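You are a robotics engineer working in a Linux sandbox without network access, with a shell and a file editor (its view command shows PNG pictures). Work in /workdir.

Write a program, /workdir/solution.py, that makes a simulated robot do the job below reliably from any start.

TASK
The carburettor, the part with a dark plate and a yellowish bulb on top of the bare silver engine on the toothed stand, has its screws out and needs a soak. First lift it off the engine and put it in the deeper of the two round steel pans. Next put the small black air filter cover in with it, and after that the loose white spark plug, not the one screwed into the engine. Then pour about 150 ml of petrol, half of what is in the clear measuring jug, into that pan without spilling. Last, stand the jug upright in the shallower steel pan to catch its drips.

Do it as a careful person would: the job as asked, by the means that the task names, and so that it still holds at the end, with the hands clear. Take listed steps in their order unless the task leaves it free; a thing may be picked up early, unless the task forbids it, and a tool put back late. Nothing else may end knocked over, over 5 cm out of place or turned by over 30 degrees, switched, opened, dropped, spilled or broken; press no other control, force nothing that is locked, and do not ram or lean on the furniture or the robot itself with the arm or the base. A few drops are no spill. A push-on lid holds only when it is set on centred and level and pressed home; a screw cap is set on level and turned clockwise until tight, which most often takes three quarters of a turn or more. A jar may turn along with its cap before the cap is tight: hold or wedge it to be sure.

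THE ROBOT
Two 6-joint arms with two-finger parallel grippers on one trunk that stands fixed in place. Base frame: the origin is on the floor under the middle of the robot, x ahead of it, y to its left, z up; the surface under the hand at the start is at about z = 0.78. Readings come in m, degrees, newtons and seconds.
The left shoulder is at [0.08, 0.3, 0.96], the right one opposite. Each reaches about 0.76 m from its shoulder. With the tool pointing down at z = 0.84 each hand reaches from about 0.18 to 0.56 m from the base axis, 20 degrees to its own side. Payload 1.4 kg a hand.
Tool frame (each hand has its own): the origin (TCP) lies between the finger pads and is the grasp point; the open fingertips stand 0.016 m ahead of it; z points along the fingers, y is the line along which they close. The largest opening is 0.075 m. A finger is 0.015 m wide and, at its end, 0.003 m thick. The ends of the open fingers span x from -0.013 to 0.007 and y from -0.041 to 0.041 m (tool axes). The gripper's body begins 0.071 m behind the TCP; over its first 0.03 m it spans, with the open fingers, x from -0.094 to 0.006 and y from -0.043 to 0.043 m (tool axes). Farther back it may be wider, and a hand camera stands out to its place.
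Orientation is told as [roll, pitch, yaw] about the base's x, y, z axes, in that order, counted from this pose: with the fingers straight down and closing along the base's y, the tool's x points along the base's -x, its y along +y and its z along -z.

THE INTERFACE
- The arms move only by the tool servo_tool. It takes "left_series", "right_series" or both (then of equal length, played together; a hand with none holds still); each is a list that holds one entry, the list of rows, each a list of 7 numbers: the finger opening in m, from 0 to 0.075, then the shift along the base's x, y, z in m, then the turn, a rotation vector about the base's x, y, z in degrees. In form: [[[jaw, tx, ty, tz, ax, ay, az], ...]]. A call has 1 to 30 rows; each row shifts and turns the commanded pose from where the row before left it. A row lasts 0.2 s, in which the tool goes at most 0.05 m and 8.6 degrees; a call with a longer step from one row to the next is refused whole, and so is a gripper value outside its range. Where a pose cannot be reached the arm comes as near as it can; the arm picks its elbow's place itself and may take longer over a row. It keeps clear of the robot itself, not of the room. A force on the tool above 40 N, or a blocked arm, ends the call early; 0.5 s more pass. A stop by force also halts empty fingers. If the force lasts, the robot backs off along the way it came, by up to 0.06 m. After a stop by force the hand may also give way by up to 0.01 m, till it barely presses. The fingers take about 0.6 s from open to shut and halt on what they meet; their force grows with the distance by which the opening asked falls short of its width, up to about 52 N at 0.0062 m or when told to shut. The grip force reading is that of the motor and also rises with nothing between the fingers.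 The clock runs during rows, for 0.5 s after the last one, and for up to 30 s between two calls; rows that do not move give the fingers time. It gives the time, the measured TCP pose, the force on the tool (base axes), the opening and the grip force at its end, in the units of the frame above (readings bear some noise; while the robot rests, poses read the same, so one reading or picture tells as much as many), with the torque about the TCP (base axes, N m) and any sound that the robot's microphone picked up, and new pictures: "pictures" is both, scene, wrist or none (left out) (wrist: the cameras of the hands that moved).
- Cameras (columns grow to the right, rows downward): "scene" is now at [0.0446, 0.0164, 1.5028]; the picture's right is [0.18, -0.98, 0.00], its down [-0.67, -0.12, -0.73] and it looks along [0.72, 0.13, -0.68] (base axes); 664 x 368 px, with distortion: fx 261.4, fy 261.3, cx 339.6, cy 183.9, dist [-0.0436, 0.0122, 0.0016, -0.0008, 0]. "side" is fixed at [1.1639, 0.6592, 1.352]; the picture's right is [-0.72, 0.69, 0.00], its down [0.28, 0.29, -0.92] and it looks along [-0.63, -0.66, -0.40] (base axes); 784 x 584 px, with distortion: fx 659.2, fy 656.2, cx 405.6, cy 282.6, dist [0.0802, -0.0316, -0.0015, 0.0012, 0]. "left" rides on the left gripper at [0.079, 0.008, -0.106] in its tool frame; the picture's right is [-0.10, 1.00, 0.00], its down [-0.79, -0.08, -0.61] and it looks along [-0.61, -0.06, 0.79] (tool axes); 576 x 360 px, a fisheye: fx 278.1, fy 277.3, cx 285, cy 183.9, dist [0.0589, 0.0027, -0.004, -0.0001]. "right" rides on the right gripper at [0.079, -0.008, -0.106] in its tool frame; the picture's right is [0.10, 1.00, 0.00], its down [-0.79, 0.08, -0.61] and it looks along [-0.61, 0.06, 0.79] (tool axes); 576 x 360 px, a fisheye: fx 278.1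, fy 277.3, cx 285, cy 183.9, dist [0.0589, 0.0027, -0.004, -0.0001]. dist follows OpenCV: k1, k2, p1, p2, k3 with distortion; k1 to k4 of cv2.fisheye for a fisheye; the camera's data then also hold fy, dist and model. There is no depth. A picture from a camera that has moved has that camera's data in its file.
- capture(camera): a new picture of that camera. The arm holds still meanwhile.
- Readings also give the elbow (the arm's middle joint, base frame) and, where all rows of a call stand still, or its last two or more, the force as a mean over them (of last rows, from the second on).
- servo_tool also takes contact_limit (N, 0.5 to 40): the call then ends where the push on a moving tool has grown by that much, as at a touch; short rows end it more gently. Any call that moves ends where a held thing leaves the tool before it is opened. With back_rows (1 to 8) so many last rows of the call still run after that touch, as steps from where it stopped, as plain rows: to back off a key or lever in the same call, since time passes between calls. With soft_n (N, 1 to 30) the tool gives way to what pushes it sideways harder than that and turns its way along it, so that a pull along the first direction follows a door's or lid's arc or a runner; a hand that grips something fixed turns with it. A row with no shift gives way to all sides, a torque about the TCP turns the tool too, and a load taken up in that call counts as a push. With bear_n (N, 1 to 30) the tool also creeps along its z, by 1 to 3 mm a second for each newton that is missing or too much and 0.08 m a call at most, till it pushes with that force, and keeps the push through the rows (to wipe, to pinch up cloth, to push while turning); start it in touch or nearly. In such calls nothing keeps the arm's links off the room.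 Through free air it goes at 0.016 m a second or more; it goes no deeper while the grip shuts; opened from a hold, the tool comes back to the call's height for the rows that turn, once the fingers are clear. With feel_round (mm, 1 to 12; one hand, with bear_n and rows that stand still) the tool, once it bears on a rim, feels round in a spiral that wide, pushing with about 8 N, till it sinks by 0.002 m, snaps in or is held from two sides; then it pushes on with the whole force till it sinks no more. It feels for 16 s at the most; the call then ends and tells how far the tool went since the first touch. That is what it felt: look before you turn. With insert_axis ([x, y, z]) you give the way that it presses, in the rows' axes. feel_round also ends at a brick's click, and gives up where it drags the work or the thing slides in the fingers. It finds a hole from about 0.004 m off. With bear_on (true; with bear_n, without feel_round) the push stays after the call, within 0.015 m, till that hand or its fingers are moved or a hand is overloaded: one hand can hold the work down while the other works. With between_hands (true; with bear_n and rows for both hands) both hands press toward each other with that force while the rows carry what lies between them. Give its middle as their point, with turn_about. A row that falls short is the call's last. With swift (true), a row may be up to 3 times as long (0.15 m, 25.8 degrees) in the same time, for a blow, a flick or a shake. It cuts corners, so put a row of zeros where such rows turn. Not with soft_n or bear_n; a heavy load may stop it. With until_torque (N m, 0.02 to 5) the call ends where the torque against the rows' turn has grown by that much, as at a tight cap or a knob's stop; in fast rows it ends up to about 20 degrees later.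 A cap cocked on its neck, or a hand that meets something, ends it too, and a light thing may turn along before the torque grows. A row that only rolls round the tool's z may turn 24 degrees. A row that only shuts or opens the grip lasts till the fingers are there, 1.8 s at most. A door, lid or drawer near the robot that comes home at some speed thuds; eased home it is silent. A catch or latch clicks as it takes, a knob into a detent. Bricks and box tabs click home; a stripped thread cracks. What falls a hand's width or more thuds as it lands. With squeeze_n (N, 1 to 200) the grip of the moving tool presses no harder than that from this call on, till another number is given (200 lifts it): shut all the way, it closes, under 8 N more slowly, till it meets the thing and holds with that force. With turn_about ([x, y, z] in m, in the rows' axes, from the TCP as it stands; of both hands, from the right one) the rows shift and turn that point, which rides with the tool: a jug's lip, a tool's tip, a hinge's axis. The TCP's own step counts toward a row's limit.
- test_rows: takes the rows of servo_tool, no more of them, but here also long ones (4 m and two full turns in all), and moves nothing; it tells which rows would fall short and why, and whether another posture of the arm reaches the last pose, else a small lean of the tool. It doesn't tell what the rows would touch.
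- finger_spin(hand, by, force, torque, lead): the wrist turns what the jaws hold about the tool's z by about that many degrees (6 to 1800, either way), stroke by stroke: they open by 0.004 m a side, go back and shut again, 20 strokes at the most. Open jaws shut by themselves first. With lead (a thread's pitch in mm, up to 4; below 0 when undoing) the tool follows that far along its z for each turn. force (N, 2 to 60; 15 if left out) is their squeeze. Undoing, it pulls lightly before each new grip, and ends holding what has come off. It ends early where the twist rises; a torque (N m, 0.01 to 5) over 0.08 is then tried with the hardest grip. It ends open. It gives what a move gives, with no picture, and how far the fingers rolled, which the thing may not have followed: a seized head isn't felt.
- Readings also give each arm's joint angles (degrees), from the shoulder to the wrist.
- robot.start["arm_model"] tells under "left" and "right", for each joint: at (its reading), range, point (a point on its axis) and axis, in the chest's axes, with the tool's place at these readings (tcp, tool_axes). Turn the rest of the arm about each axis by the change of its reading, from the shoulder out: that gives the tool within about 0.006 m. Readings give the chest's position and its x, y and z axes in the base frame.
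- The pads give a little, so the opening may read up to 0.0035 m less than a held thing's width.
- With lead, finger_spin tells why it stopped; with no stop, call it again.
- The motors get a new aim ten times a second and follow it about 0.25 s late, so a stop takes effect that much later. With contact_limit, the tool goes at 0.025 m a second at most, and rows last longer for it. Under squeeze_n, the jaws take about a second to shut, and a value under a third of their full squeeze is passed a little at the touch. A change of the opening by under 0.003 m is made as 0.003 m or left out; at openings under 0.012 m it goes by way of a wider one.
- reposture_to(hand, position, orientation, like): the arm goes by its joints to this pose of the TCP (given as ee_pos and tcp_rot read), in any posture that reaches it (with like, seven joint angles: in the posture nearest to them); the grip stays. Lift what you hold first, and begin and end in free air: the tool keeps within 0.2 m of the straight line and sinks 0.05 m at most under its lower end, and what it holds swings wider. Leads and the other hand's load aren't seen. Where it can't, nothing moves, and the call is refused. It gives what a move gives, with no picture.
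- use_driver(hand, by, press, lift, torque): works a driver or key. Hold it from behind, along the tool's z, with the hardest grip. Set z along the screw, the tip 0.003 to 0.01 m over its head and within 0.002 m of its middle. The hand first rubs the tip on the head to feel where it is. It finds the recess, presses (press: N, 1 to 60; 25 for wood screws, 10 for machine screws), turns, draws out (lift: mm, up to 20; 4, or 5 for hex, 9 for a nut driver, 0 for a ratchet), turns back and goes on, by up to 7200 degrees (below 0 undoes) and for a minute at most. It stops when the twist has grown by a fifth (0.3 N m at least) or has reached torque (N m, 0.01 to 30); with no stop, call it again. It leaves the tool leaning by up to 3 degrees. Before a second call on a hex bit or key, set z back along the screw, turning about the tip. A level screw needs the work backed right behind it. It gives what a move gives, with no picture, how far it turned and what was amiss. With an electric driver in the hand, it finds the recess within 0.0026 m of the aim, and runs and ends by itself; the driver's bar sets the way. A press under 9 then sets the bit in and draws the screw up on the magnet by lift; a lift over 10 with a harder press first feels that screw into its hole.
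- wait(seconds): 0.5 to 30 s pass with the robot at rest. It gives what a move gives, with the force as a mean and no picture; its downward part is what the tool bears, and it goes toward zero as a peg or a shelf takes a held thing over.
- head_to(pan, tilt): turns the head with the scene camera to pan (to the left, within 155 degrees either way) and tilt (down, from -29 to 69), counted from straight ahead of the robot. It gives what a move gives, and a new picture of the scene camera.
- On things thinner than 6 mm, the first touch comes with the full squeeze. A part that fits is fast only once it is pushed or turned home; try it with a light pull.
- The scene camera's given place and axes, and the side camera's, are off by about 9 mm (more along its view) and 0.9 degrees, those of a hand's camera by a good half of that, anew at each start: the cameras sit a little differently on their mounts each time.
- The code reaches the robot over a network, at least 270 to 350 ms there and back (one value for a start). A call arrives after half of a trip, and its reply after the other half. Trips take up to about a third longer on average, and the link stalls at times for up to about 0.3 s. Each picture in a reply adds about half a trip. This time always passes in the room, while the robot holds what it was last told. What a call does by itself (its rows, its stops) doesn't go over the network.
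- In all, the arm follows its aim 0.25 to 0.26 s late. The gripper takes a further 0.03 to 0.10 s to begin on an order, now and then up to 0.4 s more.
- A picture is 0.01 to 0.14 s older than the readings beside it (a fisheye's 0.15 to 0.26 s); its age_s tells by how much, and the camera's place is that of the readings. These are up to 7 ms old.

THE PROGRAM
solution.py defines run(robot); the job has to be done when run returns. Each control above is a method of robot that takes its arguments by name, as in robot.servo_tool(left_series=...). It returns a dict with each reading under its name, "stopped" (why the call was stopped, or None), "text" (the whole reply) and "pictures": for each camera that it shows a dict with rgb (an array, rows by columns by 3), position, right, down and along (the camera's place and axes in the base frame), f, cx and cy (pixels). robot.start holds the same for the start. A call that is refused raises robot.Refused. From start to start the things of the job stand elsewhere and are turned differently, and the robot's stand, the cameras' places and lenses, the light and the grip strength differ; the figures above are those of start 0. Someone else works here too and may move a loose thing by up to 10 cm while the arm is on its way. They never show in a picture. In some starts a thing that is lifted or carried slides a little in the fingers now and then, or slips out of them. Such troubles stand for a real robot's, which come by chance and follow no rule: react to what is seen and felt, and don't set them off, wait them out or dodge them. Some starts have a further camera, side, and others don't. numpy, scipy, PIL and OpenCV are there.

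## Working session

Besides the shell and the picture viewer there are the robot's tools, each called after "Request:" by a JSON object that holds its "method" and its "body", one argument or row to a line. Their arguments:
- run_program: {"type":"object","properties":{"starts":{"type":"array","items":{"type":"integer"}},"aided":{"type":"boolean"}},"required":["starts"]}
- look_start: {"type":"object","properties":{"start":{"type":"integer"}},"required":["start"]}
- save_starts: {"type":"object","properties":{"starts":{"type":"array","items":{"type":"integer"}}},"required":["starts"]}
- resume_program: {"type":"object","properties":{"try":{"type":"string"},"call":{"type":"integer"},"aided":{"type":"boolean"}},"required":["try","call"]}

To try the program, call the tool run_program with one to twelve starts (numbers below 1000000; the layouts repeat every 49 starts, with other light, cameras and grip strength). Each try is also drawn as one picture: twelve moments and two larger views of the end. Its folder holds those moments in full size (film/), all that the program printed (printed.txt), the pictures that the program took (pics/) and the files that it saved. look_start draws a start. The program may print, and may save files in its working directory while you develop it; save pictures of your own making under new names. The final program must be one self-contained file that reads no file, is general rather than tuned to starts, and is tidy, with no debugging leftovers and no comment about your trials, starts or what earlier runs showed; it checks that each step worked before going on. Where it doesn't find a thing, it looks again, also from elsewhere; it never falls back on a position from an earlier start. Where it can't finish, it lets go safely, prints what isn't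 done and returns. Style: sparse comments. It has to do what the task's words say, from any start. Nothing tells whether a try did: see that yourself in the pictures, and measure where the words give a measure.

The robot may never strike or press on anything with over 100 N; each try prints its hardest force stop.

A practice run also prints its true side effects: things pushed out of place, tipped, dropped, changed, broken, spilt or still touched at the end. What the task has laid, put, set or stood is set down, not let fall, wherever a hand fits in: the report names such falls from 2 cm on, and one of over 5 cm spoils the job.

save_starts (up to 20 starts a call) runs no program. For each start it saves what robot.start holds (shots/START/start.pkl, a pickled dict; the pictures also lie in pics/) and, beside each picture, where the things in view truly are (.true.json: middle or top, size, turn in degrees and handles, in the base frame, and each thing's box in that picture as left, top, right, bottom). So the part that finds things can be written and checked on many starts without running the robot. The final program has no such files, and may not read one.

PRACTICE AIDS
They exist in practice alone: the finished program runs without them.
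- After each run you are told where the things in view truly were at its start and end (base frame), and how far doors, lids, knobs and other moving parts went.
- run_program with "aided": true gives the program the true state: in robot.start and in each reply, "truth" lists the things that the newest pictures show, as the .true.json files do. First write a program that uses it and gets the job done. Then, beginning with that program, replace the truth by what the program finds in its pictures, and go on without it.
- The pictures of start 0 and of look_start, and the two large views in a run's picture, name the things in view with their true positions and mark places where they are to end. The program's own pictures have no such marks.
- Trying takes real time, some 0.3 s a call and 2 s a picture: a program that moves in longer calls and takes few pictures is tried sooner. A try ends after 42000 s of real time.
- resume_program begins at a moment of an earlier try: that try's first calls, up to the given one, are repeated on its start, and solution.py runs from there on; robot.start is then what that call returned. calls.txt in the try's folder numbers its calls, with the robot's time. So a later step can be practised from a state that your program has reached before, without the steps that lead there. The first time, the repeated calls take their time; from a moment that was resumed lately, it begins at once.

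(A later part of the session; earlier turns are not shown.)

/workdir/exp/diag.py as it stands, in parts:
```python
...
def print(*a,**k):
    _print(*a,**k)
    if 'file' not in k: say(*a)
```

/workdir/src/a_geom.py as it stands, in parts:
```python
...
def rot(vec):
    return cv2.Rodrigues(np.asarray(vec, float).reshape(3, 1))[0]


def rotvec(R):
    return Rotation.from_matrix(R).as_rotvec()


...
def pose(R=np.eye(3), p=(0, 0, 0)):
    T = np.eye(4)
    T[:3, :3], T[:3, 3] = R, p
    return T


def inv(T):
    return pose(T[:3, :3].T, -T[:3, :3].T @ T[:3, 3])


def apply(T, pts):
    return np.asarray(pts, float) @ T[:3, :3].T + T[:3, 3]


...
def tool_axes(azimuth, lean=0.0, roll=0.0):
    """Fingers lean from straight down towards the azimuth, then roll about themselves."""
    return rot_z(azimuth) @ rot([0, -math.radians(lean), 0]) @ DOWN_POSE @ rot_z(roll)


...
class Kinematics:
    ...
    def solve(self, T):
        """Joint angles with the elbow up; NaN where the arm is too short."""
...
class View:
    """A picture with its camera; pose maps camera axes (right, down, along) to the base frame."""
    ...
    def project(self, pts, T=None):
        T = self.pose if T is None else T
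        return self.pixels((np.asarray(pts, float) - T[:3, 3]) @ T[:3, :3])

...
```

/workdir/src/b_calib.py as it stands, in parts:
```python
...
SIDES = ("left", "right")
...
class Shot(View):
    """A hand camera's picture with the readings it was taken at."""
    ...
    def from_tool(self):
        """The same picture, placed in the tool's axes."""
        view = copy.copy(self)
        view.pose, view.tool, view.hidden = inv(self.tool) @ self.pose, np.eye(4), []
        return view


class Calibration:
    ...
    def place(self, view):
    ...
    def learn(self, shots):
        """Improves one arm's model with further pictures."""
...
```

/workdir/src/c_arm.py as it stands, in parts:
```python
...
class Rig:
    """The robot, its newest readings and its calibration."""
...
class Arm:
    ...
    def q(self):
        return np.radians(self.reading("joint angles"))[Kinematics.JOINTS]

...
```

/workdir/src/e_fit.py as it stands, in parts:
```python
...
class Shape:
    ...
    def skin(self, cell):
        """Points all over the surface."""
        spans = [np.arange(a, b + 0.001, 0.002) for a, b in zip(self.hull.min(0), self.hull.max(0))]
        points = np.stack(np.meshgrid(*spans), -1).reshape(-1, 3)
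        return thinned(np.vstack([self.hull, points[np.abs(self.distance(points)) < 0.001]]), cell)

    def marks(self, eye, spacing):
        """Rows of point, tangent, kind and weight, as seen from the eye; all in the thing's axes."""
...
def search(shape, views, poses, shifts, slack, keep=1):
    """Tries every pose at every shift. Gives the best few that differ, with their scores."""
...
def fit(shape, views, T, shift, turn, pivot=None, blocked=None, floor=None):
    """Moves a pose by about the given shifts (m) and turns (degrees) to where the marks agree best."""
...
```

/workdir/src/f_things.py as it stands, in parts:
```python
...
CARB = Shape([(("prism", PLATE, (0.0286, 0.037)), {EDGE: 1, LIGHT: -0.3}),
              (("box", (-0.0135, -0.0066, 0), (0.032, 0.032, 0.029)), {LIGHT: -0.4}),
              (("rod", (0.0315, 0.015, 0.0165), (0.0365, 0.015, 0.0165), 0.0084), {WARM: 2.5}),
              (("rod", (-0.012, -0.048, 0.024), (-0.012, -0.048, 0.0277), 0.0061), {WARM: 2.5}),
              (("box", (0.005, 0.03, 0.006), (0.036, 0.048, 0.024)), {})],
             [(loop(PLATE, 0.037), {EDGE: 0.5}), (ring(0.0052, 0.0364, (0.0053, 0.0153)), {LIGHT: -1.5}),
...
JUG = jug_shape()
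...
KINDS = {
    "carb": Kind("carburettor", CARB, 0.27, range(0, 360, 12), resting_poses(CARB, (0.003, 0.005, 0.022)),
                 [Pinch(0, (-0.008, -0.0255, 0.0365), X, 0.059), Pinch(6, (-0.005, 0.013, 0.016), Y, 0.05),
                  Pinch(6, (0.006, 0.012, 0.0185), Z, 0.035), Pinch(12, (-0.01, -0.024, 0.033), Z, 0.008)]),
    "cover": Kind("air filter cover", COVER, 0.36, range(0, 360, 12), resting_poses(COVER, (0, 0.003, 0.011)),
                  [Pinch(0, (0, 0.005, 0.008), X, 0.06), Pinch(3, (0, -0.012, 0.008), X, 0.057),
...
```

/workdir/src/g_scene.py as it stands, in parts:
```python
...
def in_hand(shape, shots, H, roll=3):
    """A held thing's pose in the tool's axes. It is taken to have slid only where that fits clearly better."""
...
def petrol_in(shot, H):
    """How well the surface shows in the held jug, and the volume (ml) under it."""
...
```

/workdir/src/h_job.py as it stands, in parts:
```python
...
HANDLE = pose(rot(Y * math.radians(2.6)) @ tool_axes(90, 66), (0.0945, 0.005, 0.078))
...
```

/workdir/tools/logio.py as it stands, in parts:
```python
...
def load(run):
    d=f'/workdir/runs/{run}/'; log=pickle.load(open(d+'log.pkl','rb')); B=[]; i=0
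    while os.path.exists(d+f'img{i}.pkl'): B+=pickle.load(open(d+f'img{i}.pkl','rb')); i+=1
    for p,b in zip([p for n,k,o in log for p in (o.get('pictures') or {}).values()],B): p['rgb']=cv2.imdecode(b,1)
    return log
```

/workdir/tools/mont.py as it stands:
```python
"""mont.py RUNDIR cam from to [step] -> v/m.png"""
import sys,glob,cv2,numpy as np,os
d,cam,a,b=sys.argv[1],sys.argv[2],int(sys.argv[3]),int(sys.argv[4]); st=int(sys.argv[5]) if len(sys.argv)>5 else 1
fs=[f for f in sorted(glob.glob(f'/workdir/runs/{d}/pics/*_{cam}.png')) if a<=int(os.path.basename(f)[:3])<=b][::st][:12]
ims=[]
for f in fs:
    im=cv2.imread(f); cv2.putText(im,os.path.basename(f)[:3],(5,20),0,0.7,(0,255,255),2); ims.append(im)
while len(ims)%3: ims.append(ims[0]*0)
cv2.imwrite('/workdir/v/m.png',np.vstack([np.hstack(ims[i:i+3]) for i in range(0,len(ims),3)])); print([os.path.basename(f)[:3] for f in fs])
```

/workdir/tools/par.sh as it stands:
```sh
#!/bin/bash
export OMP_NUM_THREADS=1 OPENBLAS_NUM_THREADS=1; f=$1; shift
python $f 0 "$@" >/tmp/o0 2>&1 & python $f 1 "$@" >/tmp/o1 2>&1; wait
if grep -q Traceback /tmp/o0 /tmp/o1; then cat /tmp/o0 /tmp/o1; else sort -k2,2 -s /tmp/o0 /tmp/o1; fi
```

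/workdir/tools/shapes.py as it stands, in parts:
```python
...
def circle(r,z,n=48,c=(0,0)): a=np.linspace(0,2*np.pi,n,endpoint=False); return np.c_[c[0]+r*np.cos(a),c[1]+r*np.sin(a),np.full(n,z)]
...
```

```bash
cd /workdir; ls tools; cat tools/notes.py; python tools/mont.py 021_start104 right 370 420
```

```text
build.py
data.py
dev.py
f1.py
f2.py
fake.py
fitmodel.py
g1.py
g2.py
grips.py
h1.py
hd.py
hv.py
inh.py
lay.py
learn.py
logio.py
ls.py
mkexp.sh
mkmap.py
mont.py
notes.py
p1.py
p2.py
p3.py
p4.py
p5.py
p6.py
par.sh
prep.py
s1.py
s2.py
s3.py
s4.py
s5.py
s6.py
shapes.py
sim.py
sub.py
tball.py
tcal.py
tik.py
tips.py
tips2.py
tops.py
tr.py
unused.py
wet.py
wristcal.py
from data import *
from h_job import *
import g_scene
cv2.setNumThreads(1)
Note=namedtuple('Note','what name views T things before out')
def notes(run):
    log=logio.load(run); out=[]
    for w,n,V,T,pre,bef,o in pickle.load(open(f'/workdir/runs/{run}/notes.pkl','rb')):
        vs=[]
        for d in V:
            v=object.__new__(Shot if 'side' in d else View); v.__dict__.update(d); v.rgb=list(log[v.i][2]['pictures'].values())[0]['rgb']; v.links=None; v.name=w
            if 'mask' not in d:
                v.mask=np.ones((v.h,v.w),np.uint8)
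                if d.get('balls'): v.hide(*zip(*d['balls']))
            vs.append(v)
        out.append(Note(w,n,vs,T,pre,bef,o))
    head=next(v for N in out for v in N.views if not v.fisheye)
    ov=View(next(o for n,k,o in log if n=='head_to')['pictures']['scene'])
    st=log[0][2]; c=Frozen({h:Kinematics(st['arm_model'][h],pose(np.array(st['chest axes']).T,st['chest position'])) for h in SIDES},ov)
    D=inv(head.told)@head.pose; c.head=np.r_[rotvec(D[:3,:3]),D[:3,3]]; c.log=log
    return c,out
class Frozen(Calibration):
    def place(s,v):
        if not isinstance(v,Shot): return super().place(v)
        if not hasattr(v,'base'): v.base=v.tool@inv(twist(v.own)); v.mnt=inv(v.tool)@v.pose
        v.tool=v.base@twist(v.own); v.pose=v.tool@v.mnt; return v
def scene_of(N):
    sc=Scene(None)
    sc.note('carb',N.things['engine']@ON_ENGINE); sc.before={n:None for n in N.before}; sc.things.pop('carb')
    for n,T in N.things.items():
        if n in KINDS: sc.things[n]=(T,KINDS[n].shape.solids)
    return sc
CEN={'carb':(0,0,0.0185),'cover':(0,0,0.0133),'plug':(0,0,0),'tin':(0,0,0.0285),'dish':(0,0,0.0205),'jug':(0.0155,0,0.072)}
def err(n,T,v): return ((apply(T,CEN[n])-v.truth[NAMES[n]]['centre'])*1e3).round().astype(int)
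def runs(p): return sorted(os.path.basename(d) for d in glob.glob(f'/workdir/runs/{p}_start*'))
['373', '375', '377', '382', '389', '398', '401', '405', '408', '411']
```

View /workdir/v/m.png

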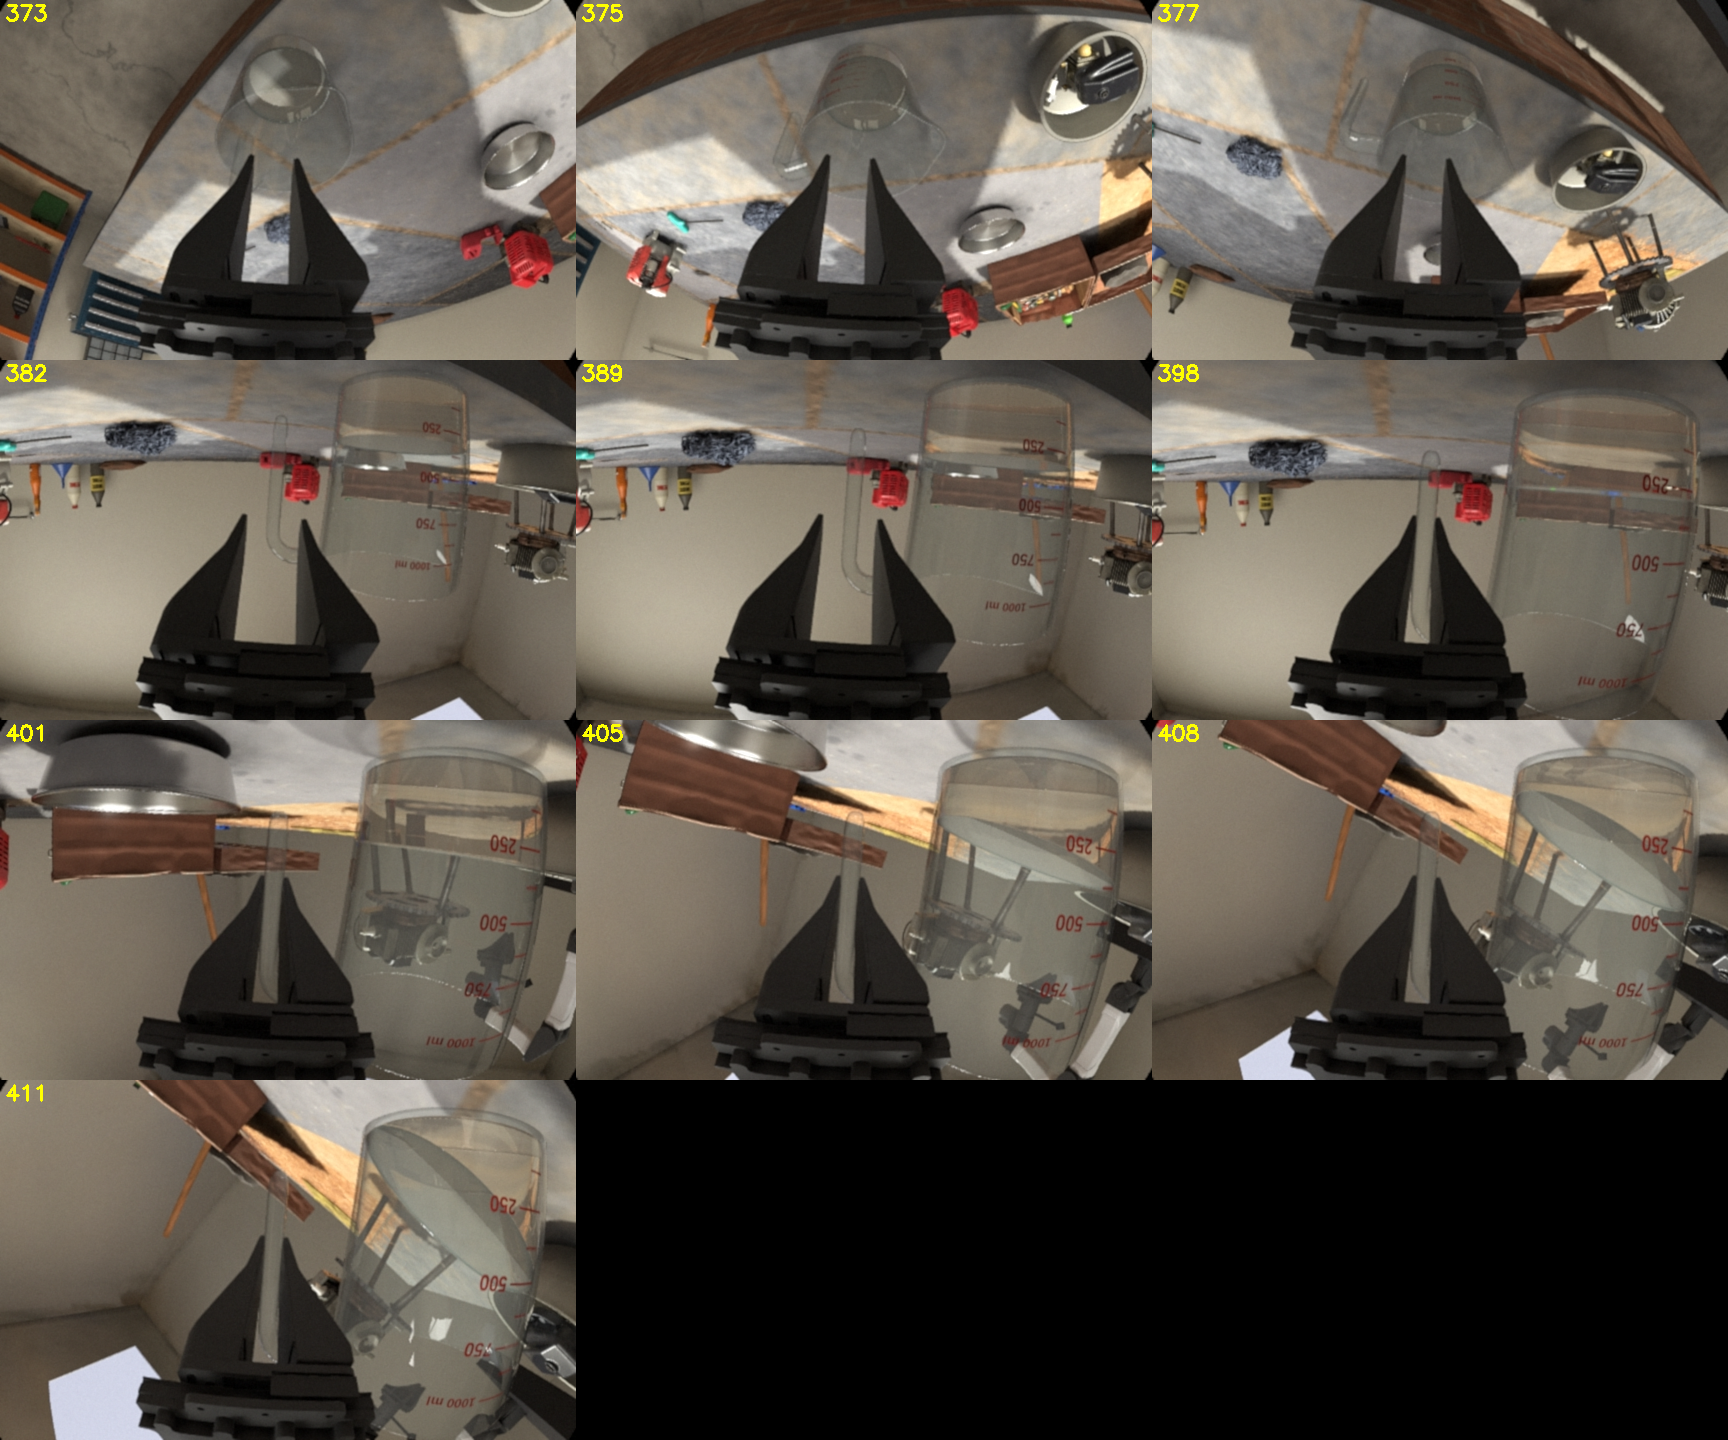

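```bash
cd /workdir; mkdir -p shots_x; for s in 100 103 104 107 108 110 111 112 113 114; do [ -d shots/$s ] && mv shots/$s shots_x/; done; cat > tools/pure.py <<'EOF'
"""rebuild shots + calibration of a run without logs: P=Pure('021_start104'); P.view(n, opening)"""
import sys,glob,os,json,pickle,re
sys.path[:0]=['/workdir/src','/workdir/tools']
from h_job import *
import h_job,g_scene
cv2.setNumThreads(1)
np.set_printoptions(precision=4,suppress=True,linewidth=170)
class Pure:
    def __init__(s,run):
        s.d=f'/workdir/runs/{run}'; k=re.search(r'start(\d+)',run).group(1)
        class R: start=pickle.load(open(f'/workdir/shots_x/{k}/start.pkl','rb'))
        s.rig=Rig(R); s.cal=s.rig.cal
        s.mount={a.side:inv(a.read)@View(R.start['pictures'][a.side]).told for a in s.rig.arms}
        s.files={int(os.path.basename(f)[:3]):f for f in sorted(glob.glob(s.d+'/pics/*.png')) if '000_' not in f}
        s.cam={n:os.path.basename(f)[4:-4] for n,f in s.files.items()}
        heads=[n for n in s.cam if s.cam[n]=='scene']; c=s.cal; c.overview=s.view(heads[0])
        if os.path.exists(s.d+'/cal.pkl'): c.head,c.arm=pickle.load(open(s.d+'/cal.pkl','rb'))
        else:
            for n in s.cam:
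                if heads[0]<n<heads[1]: c.shots[s.cam[n]].append(s.view(n))
            c.solve()
            for side in SIDES:
                ns=[n for n in s.cam if n>heads[1] and s.cam[n]==side][:6]
                c.learn([s.view(n) for n in ns])
            pickle.dump((c.head,c.arm),open(s.d+'/cal.pkl','wb'))
    def view(s,n,opening=0.075):
        p=json.load(open(s.files[n][:-3]+'json')); p['rgb']=cv2.imread(s.files[n])[...,::-1].copy(); h=s.cam[n]
        v=View(p)
        if h!='scene':
            read=v.told@inv(s.mount[h]); v=Shot(p,h,s.cal.chains[h].solve(read),read,opening)
        v.i=n
        return s.cal.place(v)
    def seq(s): return ' '.join(f'{n}{c[0].upper()}' for n,c in s.cam.items())
def draw(v,shape,T,im=None,col=(0,255,0)):
    im=v.rgb[...,::-1].copy() if im is None else im
    for x,y in v.project(apply(T,shape.marks(apply(inv(T),v.eye),0.002)[:,:3])):
        if abs(x)<2000 and abs(y)<2000: cv2.circle(im,(int(x),int(y)),0,col,-1)
    return im
def sheet(ims,n=3,f='m'):
    ims=list(ims)
    while len(ims)%n: ims.append(ims[0]*0)
    cv2.imwrite(f'/workdir/v/{f}.png',np.vstack([np.hstack(ims[i:i+n]) for i in range(0,len(ims),n)]))
EOF
cat > /tmp/j1.py <<'EOF'
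import sys; sys.path.insert(0,'/workdir/tools')
from pure import *
for k in [100,103,104,107,108,110,111,112,113,114][int(sys.argv[1])::2]:
    P=Pure(f'021_start{k}'); q=P.seq(); print('s',k,q[-230:],flush=True)
EOF
time tools/par.sh /tmp/j1.py
```

```text
s 100  167L 171S 174L 176L 178L 184L 185S 190L 191S 199L 209L 210S 220L 223L 227S 230R 232R 234R 238S 241R 243R 245R 249S 251R 253R 255R 260R 261S 265R 266S 275R 277R 278S 281R 284R 287R 290R 291S 301R 304R 307R 315R 316S 326R 328R 331S
s 103  195S 203L 214L 216S 225L 227L 232S 235R 237R 239R 243S 246R 248R 250R 254S 256R 258R 260R 265R 266S 269R 270S 286S 288R 290R 292R 296R 297S 301R 302S 311R 313R 314S 317R 320R 323R 327R 328S 340R 343R 346R 354R 355S 364R 366R 369S
s 104  258L 260L 261S 265S 268L 270L 272L 277L 278S 282L 283S 292L 301L 302S 311L 313L 318S 321R 323R 325R 328S 331R 333R 335R 338S 340R 342R 344R 348R 349S 352R 353S 371S 373R 375R 377R 382R 383S 389R 390S 398R 401R 402S 405R 408R 411R
s 107  197S 203L 211L 212S 224L 226L 231S 234R 236R 238R 242S 245R 247R 249R 253S 256R 258R 260R 268R 269S 275R 276S 295S 297R 299R 301R 308R 309S 313R 314S 322R 324R 325S 328R 331R 334R 338R 339S 347R 350R 353R 361R 362S 371R 373R 376S
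s 108  237S 240R 242R 244R 247S 249R 251R 253R 258R 259S 265R 266S 284S 286R 288R 290R 294R 295S 298R 299S 310R 312R 313S 316R 319R 322R 326R 327S 330R 333R 336R 340R 341S 344R 347R 350R 354R 355S 358R 361R 364R 368R 369S 372R 375R 378R
s 110  213L 214S 226L 229L 233S 236R 238R 240R 244S 247R 249R 251R 255S 258R 260R 262R 268R 269S 272R 273S 288S 291R 293R 295R 301R 302S 305R 306S 313R 315R 316S 319R 322R 325R 329R 330S 340R 343R 346R 354R 355S 359R 360S 369R 371R 374S
s 111  353S 356R 358R 360R 363S 366R 368R 370R 372R 374R 376R 378R 381R 383R 386S 389R 391R 393R 397R 398S 404R 405S 422S 425R 427R 429R 437R 438S 441R 442S 450R 452R 453S 456R 459R 462R 466R 467S 478R 481R 484R 491R 492S 501R 503R 506S
s 112  262S 271L 278L 279S 292L 294L 299S 302R 304R 306R 309S 312R 314R 316R 319S 322R 324R 326R 331R 332S 335R 336S 358S 361R 363R 365R 371R 372S 375R 376S 384R 386R 387S 390R 393R 396R 400R 401S 412R 415R 418R 425R 426S 436R 438R 441S
s 113  236S 246L 256L 257S 266L 268L 273S 276R 278R 280R 283S 286R 288R 290R 293S 295R 297R 299R 304R 305S 308R 309S 327S 329R 331R 333R 337R 338S 341R 342S 352R 355R 356S 359R 362R 365R 370R 371S 379R 382R 385R 392R 394S 409R 411R 413S
s 114  194S 201L 211L 212S 222L 225L 229S 232R 234R 236R 240S 243R 245R 247R 251S 254R 256R 258R 263R 264S 267R 268S 284S 286R 288R 290R 297R 298S 301R 302S 310R 312R 313S 316R 319R 322R 328R 329S 338R 341R 344R 352R 353S 363R 365R 368S
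real	2m1.278s
user	3m53.657s
sys	0m1.175s
```

```bash
cd /workdir; cat > /tmp/jj.py <<'EOF'
HELD={100:[275,277,281,284,287,290,301,304,307,315],103:[311,313,317,320,323,327,340,343,346,354],104:[398,401,405,408,411],107:[322,324,328,331,334,338,347,350,353,361],108:[310,312,316,319,322,326,330,333,336,340],110:[313,315,319,322,325,329,340,343,346,354],111:[450,452,456,459,462,466,478,481,484,491],112:[384,386,390,393,396,400,412,415,418,425],113:[352,355,359,362,365,370,379,382,385,392],114:[310,312,316,319,322,328,338,341,344,352]}
EOF
cat > /tmp/j2.py <<'EOF'
import sys; sys.path[:0]=['/workdir/tools','/tmp']
from pure import *
from jj import HELD
def desc(H):
    D=H@HANDLE; return f"p{(D[:3,3]*1e3).round(0)} r{np.degrees(rotvec(D[:3,:3])).round(0)}"
def hold(shots,H):
    H=in_hand(JUG,shots,H,roll=0); return pose(rot(Z*(HANDLE[2,1]-H[1,2])/H[0,2]))@H
for k in [int(x) for x in sys.argv[2:]][int(sys.argv[1])::2]:
    P=Pure(f'021_start{k}'); V=[P.view(n,0.0096) for n in HELD[k]]; H=inv(HANDLE)
    for grp in ([0],[2,3,4],[5],[6,7,8],[9]):
        if grp[-1]>=len(V): break
        S=[V[i] for i in grp]; H=hold(S,H); sc=fit(JUG,[s.from_tool() for s in S],H,0.0003,0.1)[0]
        print('s',k,grp,f'{sc:.2f}',desc(H),[f'{a:.2f}/{b:.0f}' for a,b in (petrol_in(s,H) for s in S)] if len(S)>1 else '',flush=True)
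EOF
time tools/par.sh /tmp/j2.py 100 103 104 107 108 110 111 112 113 114
```

```text
s 100 [0] 0.49 p[-3. -0.  5.] r[-2. -0. -1.] 
s 100 [2, 3, 4] 0.52 p[-4.  1.  6.] r[-3. -0. -1.] ['0.56/305', '0.60/311', '0.56/304']
s 100 [5] 0.45 p[-5.  1.  7.] r[-3.  0. -2.] 
s 100 [6, 7, 8] 0.48 p[-6.  1.  7.] r[-4.  0. -2.] ['0.57/145', '0.65/152', '0.54/155']
s 100 [9] 0.46 p[-6.  0.  6.] r[-3. -0. -1.] 
s 103 [0] 0.40 p[-0. -0.  6.] r[-3.  0. -1.] 
s 103 [2, 3, 4] 0.43 p[-2.  0.  8.] r[-4.  1. -2.] ['0.38/305', '0.31/309', '0.43/301']
s 103 [5] 0.35 p[-2. -1.  6.] r[-3.  1. -1.] 
s 103 [6, 7, 8] 0.38 p[-2.  1.  8.] r[-4.  1. -2.] ['0.32/158', '0.48/157', '0.38/161']
s 103 [9] 0.47 p[-2. -1.  8.] r[-3.  1. -2.] 
s 104 [0] 0.42 p[-4. -1.  5.] r[-2. -1. -1.] 
s 104 [2, 3, 4] 0.49 p[-4. -0.  6.] r[-3. -0. -1.] ['0.23/201', '0.28/55', '0.47/315']
s 107 [0] 0.40 p[-2. -0.  6.] r[-2. -0. -1.] 
s 107 [2, 3, 4] 0.43 p[-3.  0.  8.] r[-3. -0. -1.] ['0.46/299', '0.51/301', '0.52/307']
s 107 [5] 0.39 p[-4.  1.  9.] r[-4.  0. -2.] 
s 107 [6, 7, 8] 0.42 p[-5.  0.  8.] r[-3.  0. -1.] ['0.50/144', '0.57/144', '0.49/144']
s 107 [9] 0.45 p[-5.  1.  8.] r[-3. -0. -1.] 
s 108 [0] 0.46 p[-2. -1.  6.] r[-2.  0. -1.] 
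s 108 [2, 3, 4] 0.49 p[-3. -0.  7.] r[-3.  0. -1.] ['0.29/391', '0.50/39', '0.49/306']
s 108 [5] 0.51 p[-3. -1.  5.] r[-2.  1. -1.] 
s 108 [6, 7, 8] 0.48 p[-3. -1.  6.] r[-3.  0. -1.] ['0.29/393', '0.45/36', '0.47/309']
s 108 [9] 0.50 p[-3. -1.  5.] r[-2.  1. -1.] 
s 110 [0] 0.43 p[0. 0. 4.] r[ 0. -0.  0.] 
s 110 [2, 3, 4] 0.46 p[ 6.  0. 12.] r[-2.  0. -1.] ['0.44/295', '0.44/299', '0.43/300']
s 110 [5] 0.41 p[ 5.  1. 12.] r[-1.  1. -1.] 
s 110 [6, 7, 8] 0.42 p[ 5.  1. 13.] r[-2.  1. -1.] ['0.31/131', '0.34/139', '0.30/136']
s 110 [9] 0.51 p[15.  1. 22.] r[-1.  3. -1.] 
s 111 [0] 0.46 p[-3.  0.  5.] r[-3. -0. -1.] 
s 111 [2, 3, 4] 0.51 p[-5.  1.  6.] r[-3.  0. -1.] ['0.51/301', '0.61/313', '0.49/303']
s 111 [5] 0.46 p[-5.  0.  5.] r[-2.  0. -1.] 
s 111 [6, 7, 8] 0.47 p[-5.  0.  6.] r[-2.  0. -1.] ['0.56/139', '0.64/145', '0.60/144']
s 111 [9] 0.48 p[-6.  0.  6.] r[-2. -1. -1.] 
s 112 [0] 0.45 p[-2. -0.  4.] r[-1. -0. -1.] 
s 112 [2, 3, 4] 0.51 p[-3.  0.  6.] r[-3. -0. -1.] ['0.45/301', '0.46/300', '0.37/276']
s 112 [5] 0.47 p[-4.  0.  6.] r[-3. -0. -1.] 
s 112 [6, 7, 8] 0.49 p[-5.  1.  7.] r[-3. -1. -1.] ['0.42/129', '0.31/135', '0.31/103']
s 112 [9] 0.49 p[-4.  1.  8.] r[-4. -0. -2.] 
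s 113 [0] 0.43 p[-2. -0.  5.] r[-2. -0. -1.] 
s 113 [2, 3, 4] 0.47 p[-3. -0.  7.] r[-3.  0. -1.] ['0.22/303', '0.24/307', '0.39/310']
s 113 [5] 0.47 p[-4. -0.  8.] r[-3.  0. -1.] 
s 113 [6, 7, 8] 0.44 p[-2.  0.  8.] r[-2.  1. -1.] ['0.41/139', '0.41/144', '0.31/146']
s 113 [9] 0.48 p[-2.  1. 10.] r[-3.  0. -1.] 
s 114 [0] 0.50 p[-4. -2.  2.] r[-1. -1. -0.] 
s 114 [2, 3, 4] 0.46 p[-4. -0.  5.] r[-2. -0. -1.] ['0.40/310', '0.54/303', '0.50/304']
s 114 [5] 0.38 p[-5.  1.  7.] r[-3.  0. -1.] 
s 114 [6, 7, 8] 0.43 p[-6.  2.  7.] r[-4.  0. -2.] ['0.44/153', '0.59/153', '0.40/163']
s 114 [9] 0.46 p[-7.  1.  7.] r[-3. -0. -1.] 
real	0m45.078s
user	1m22.188s
sys	0m3.918s
```

```bash
cd /workdir; python tools/mont.py 021_start104 left 85 160
```

```text
['085', '097', '105', '110', '113', '120', '125', '132', '139', '146', '151', '158']
```

View /workdir/v/m.png

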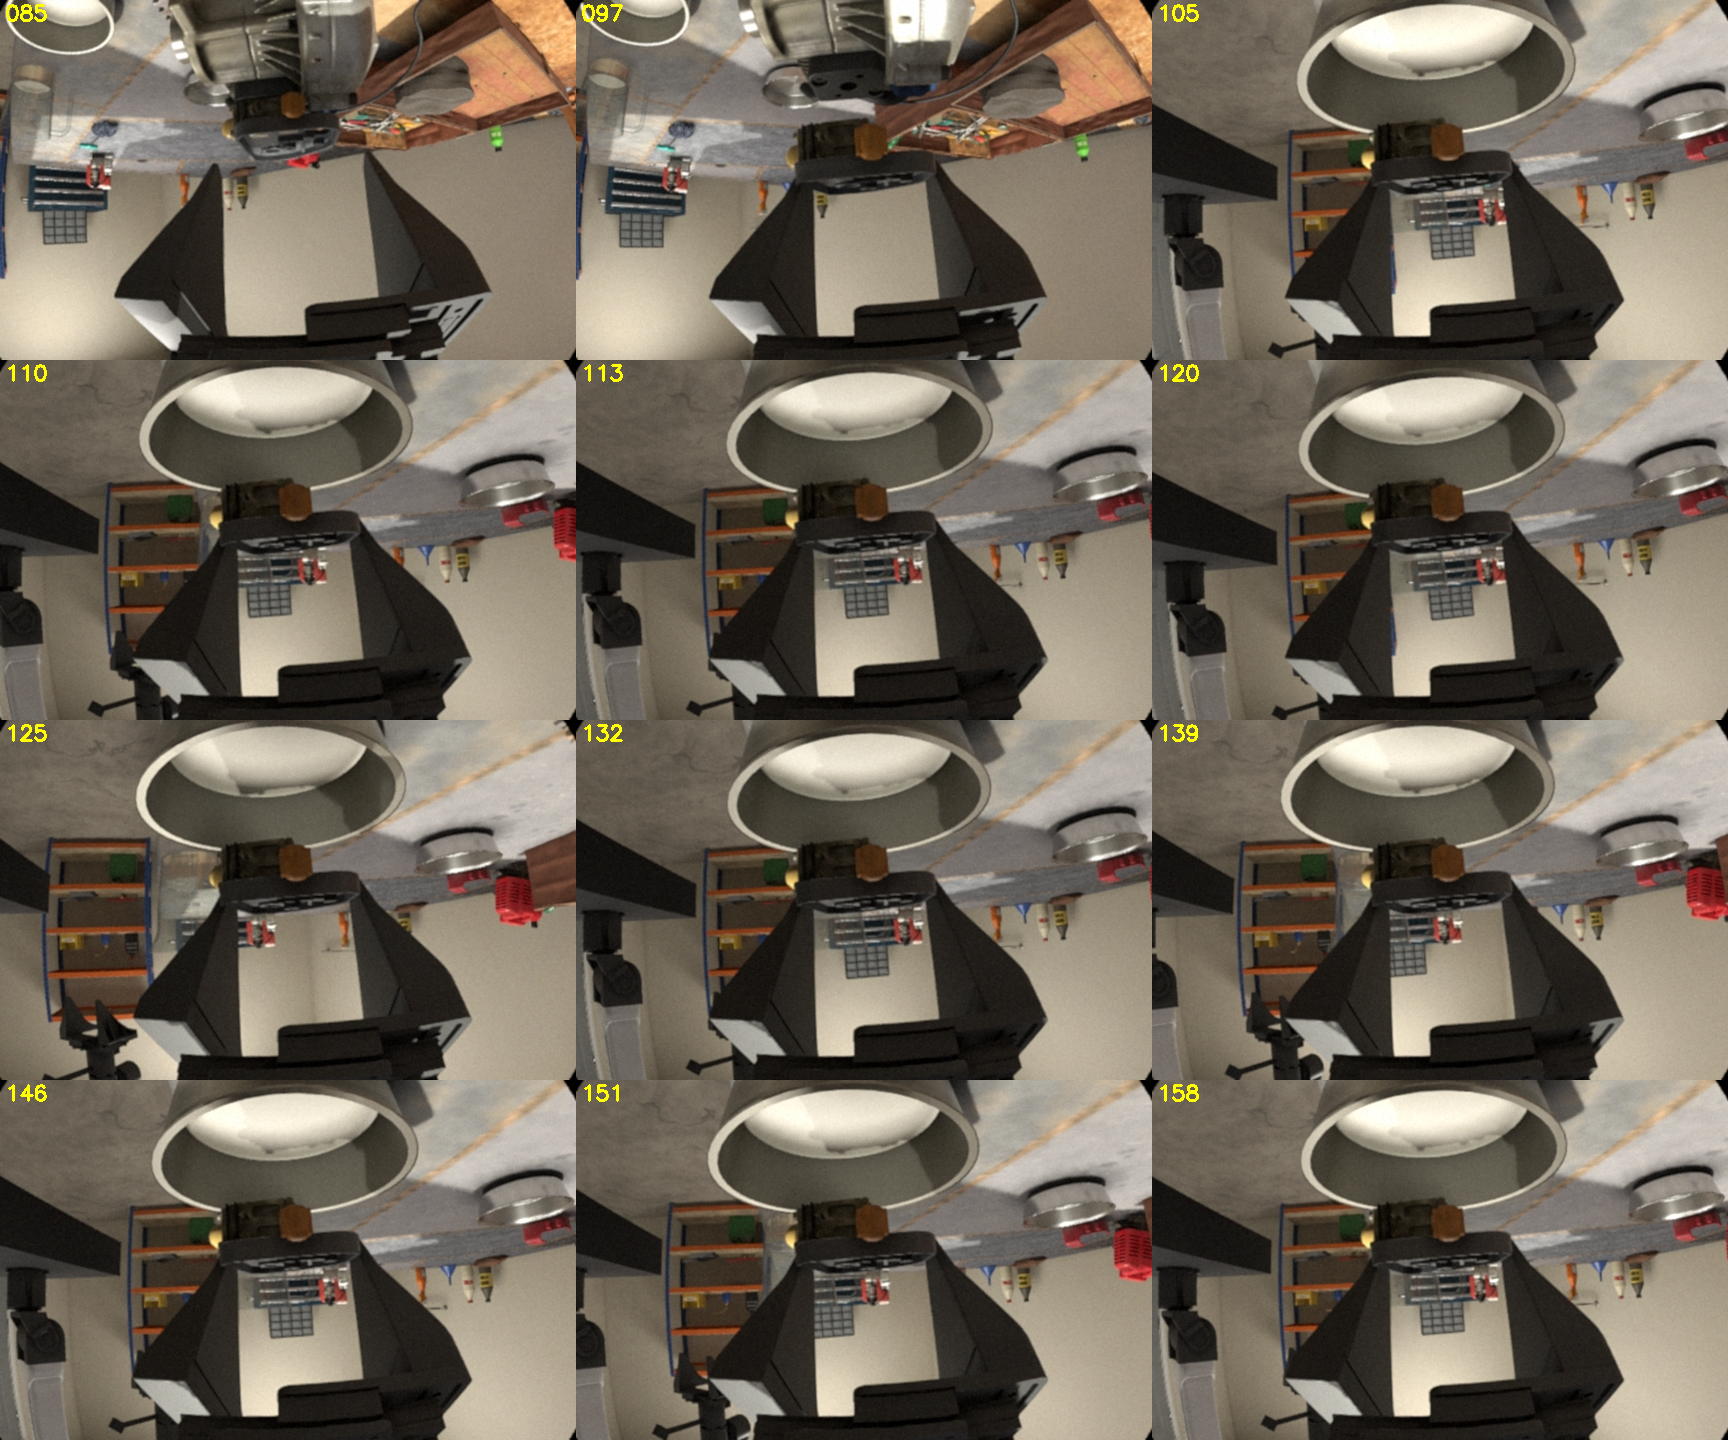

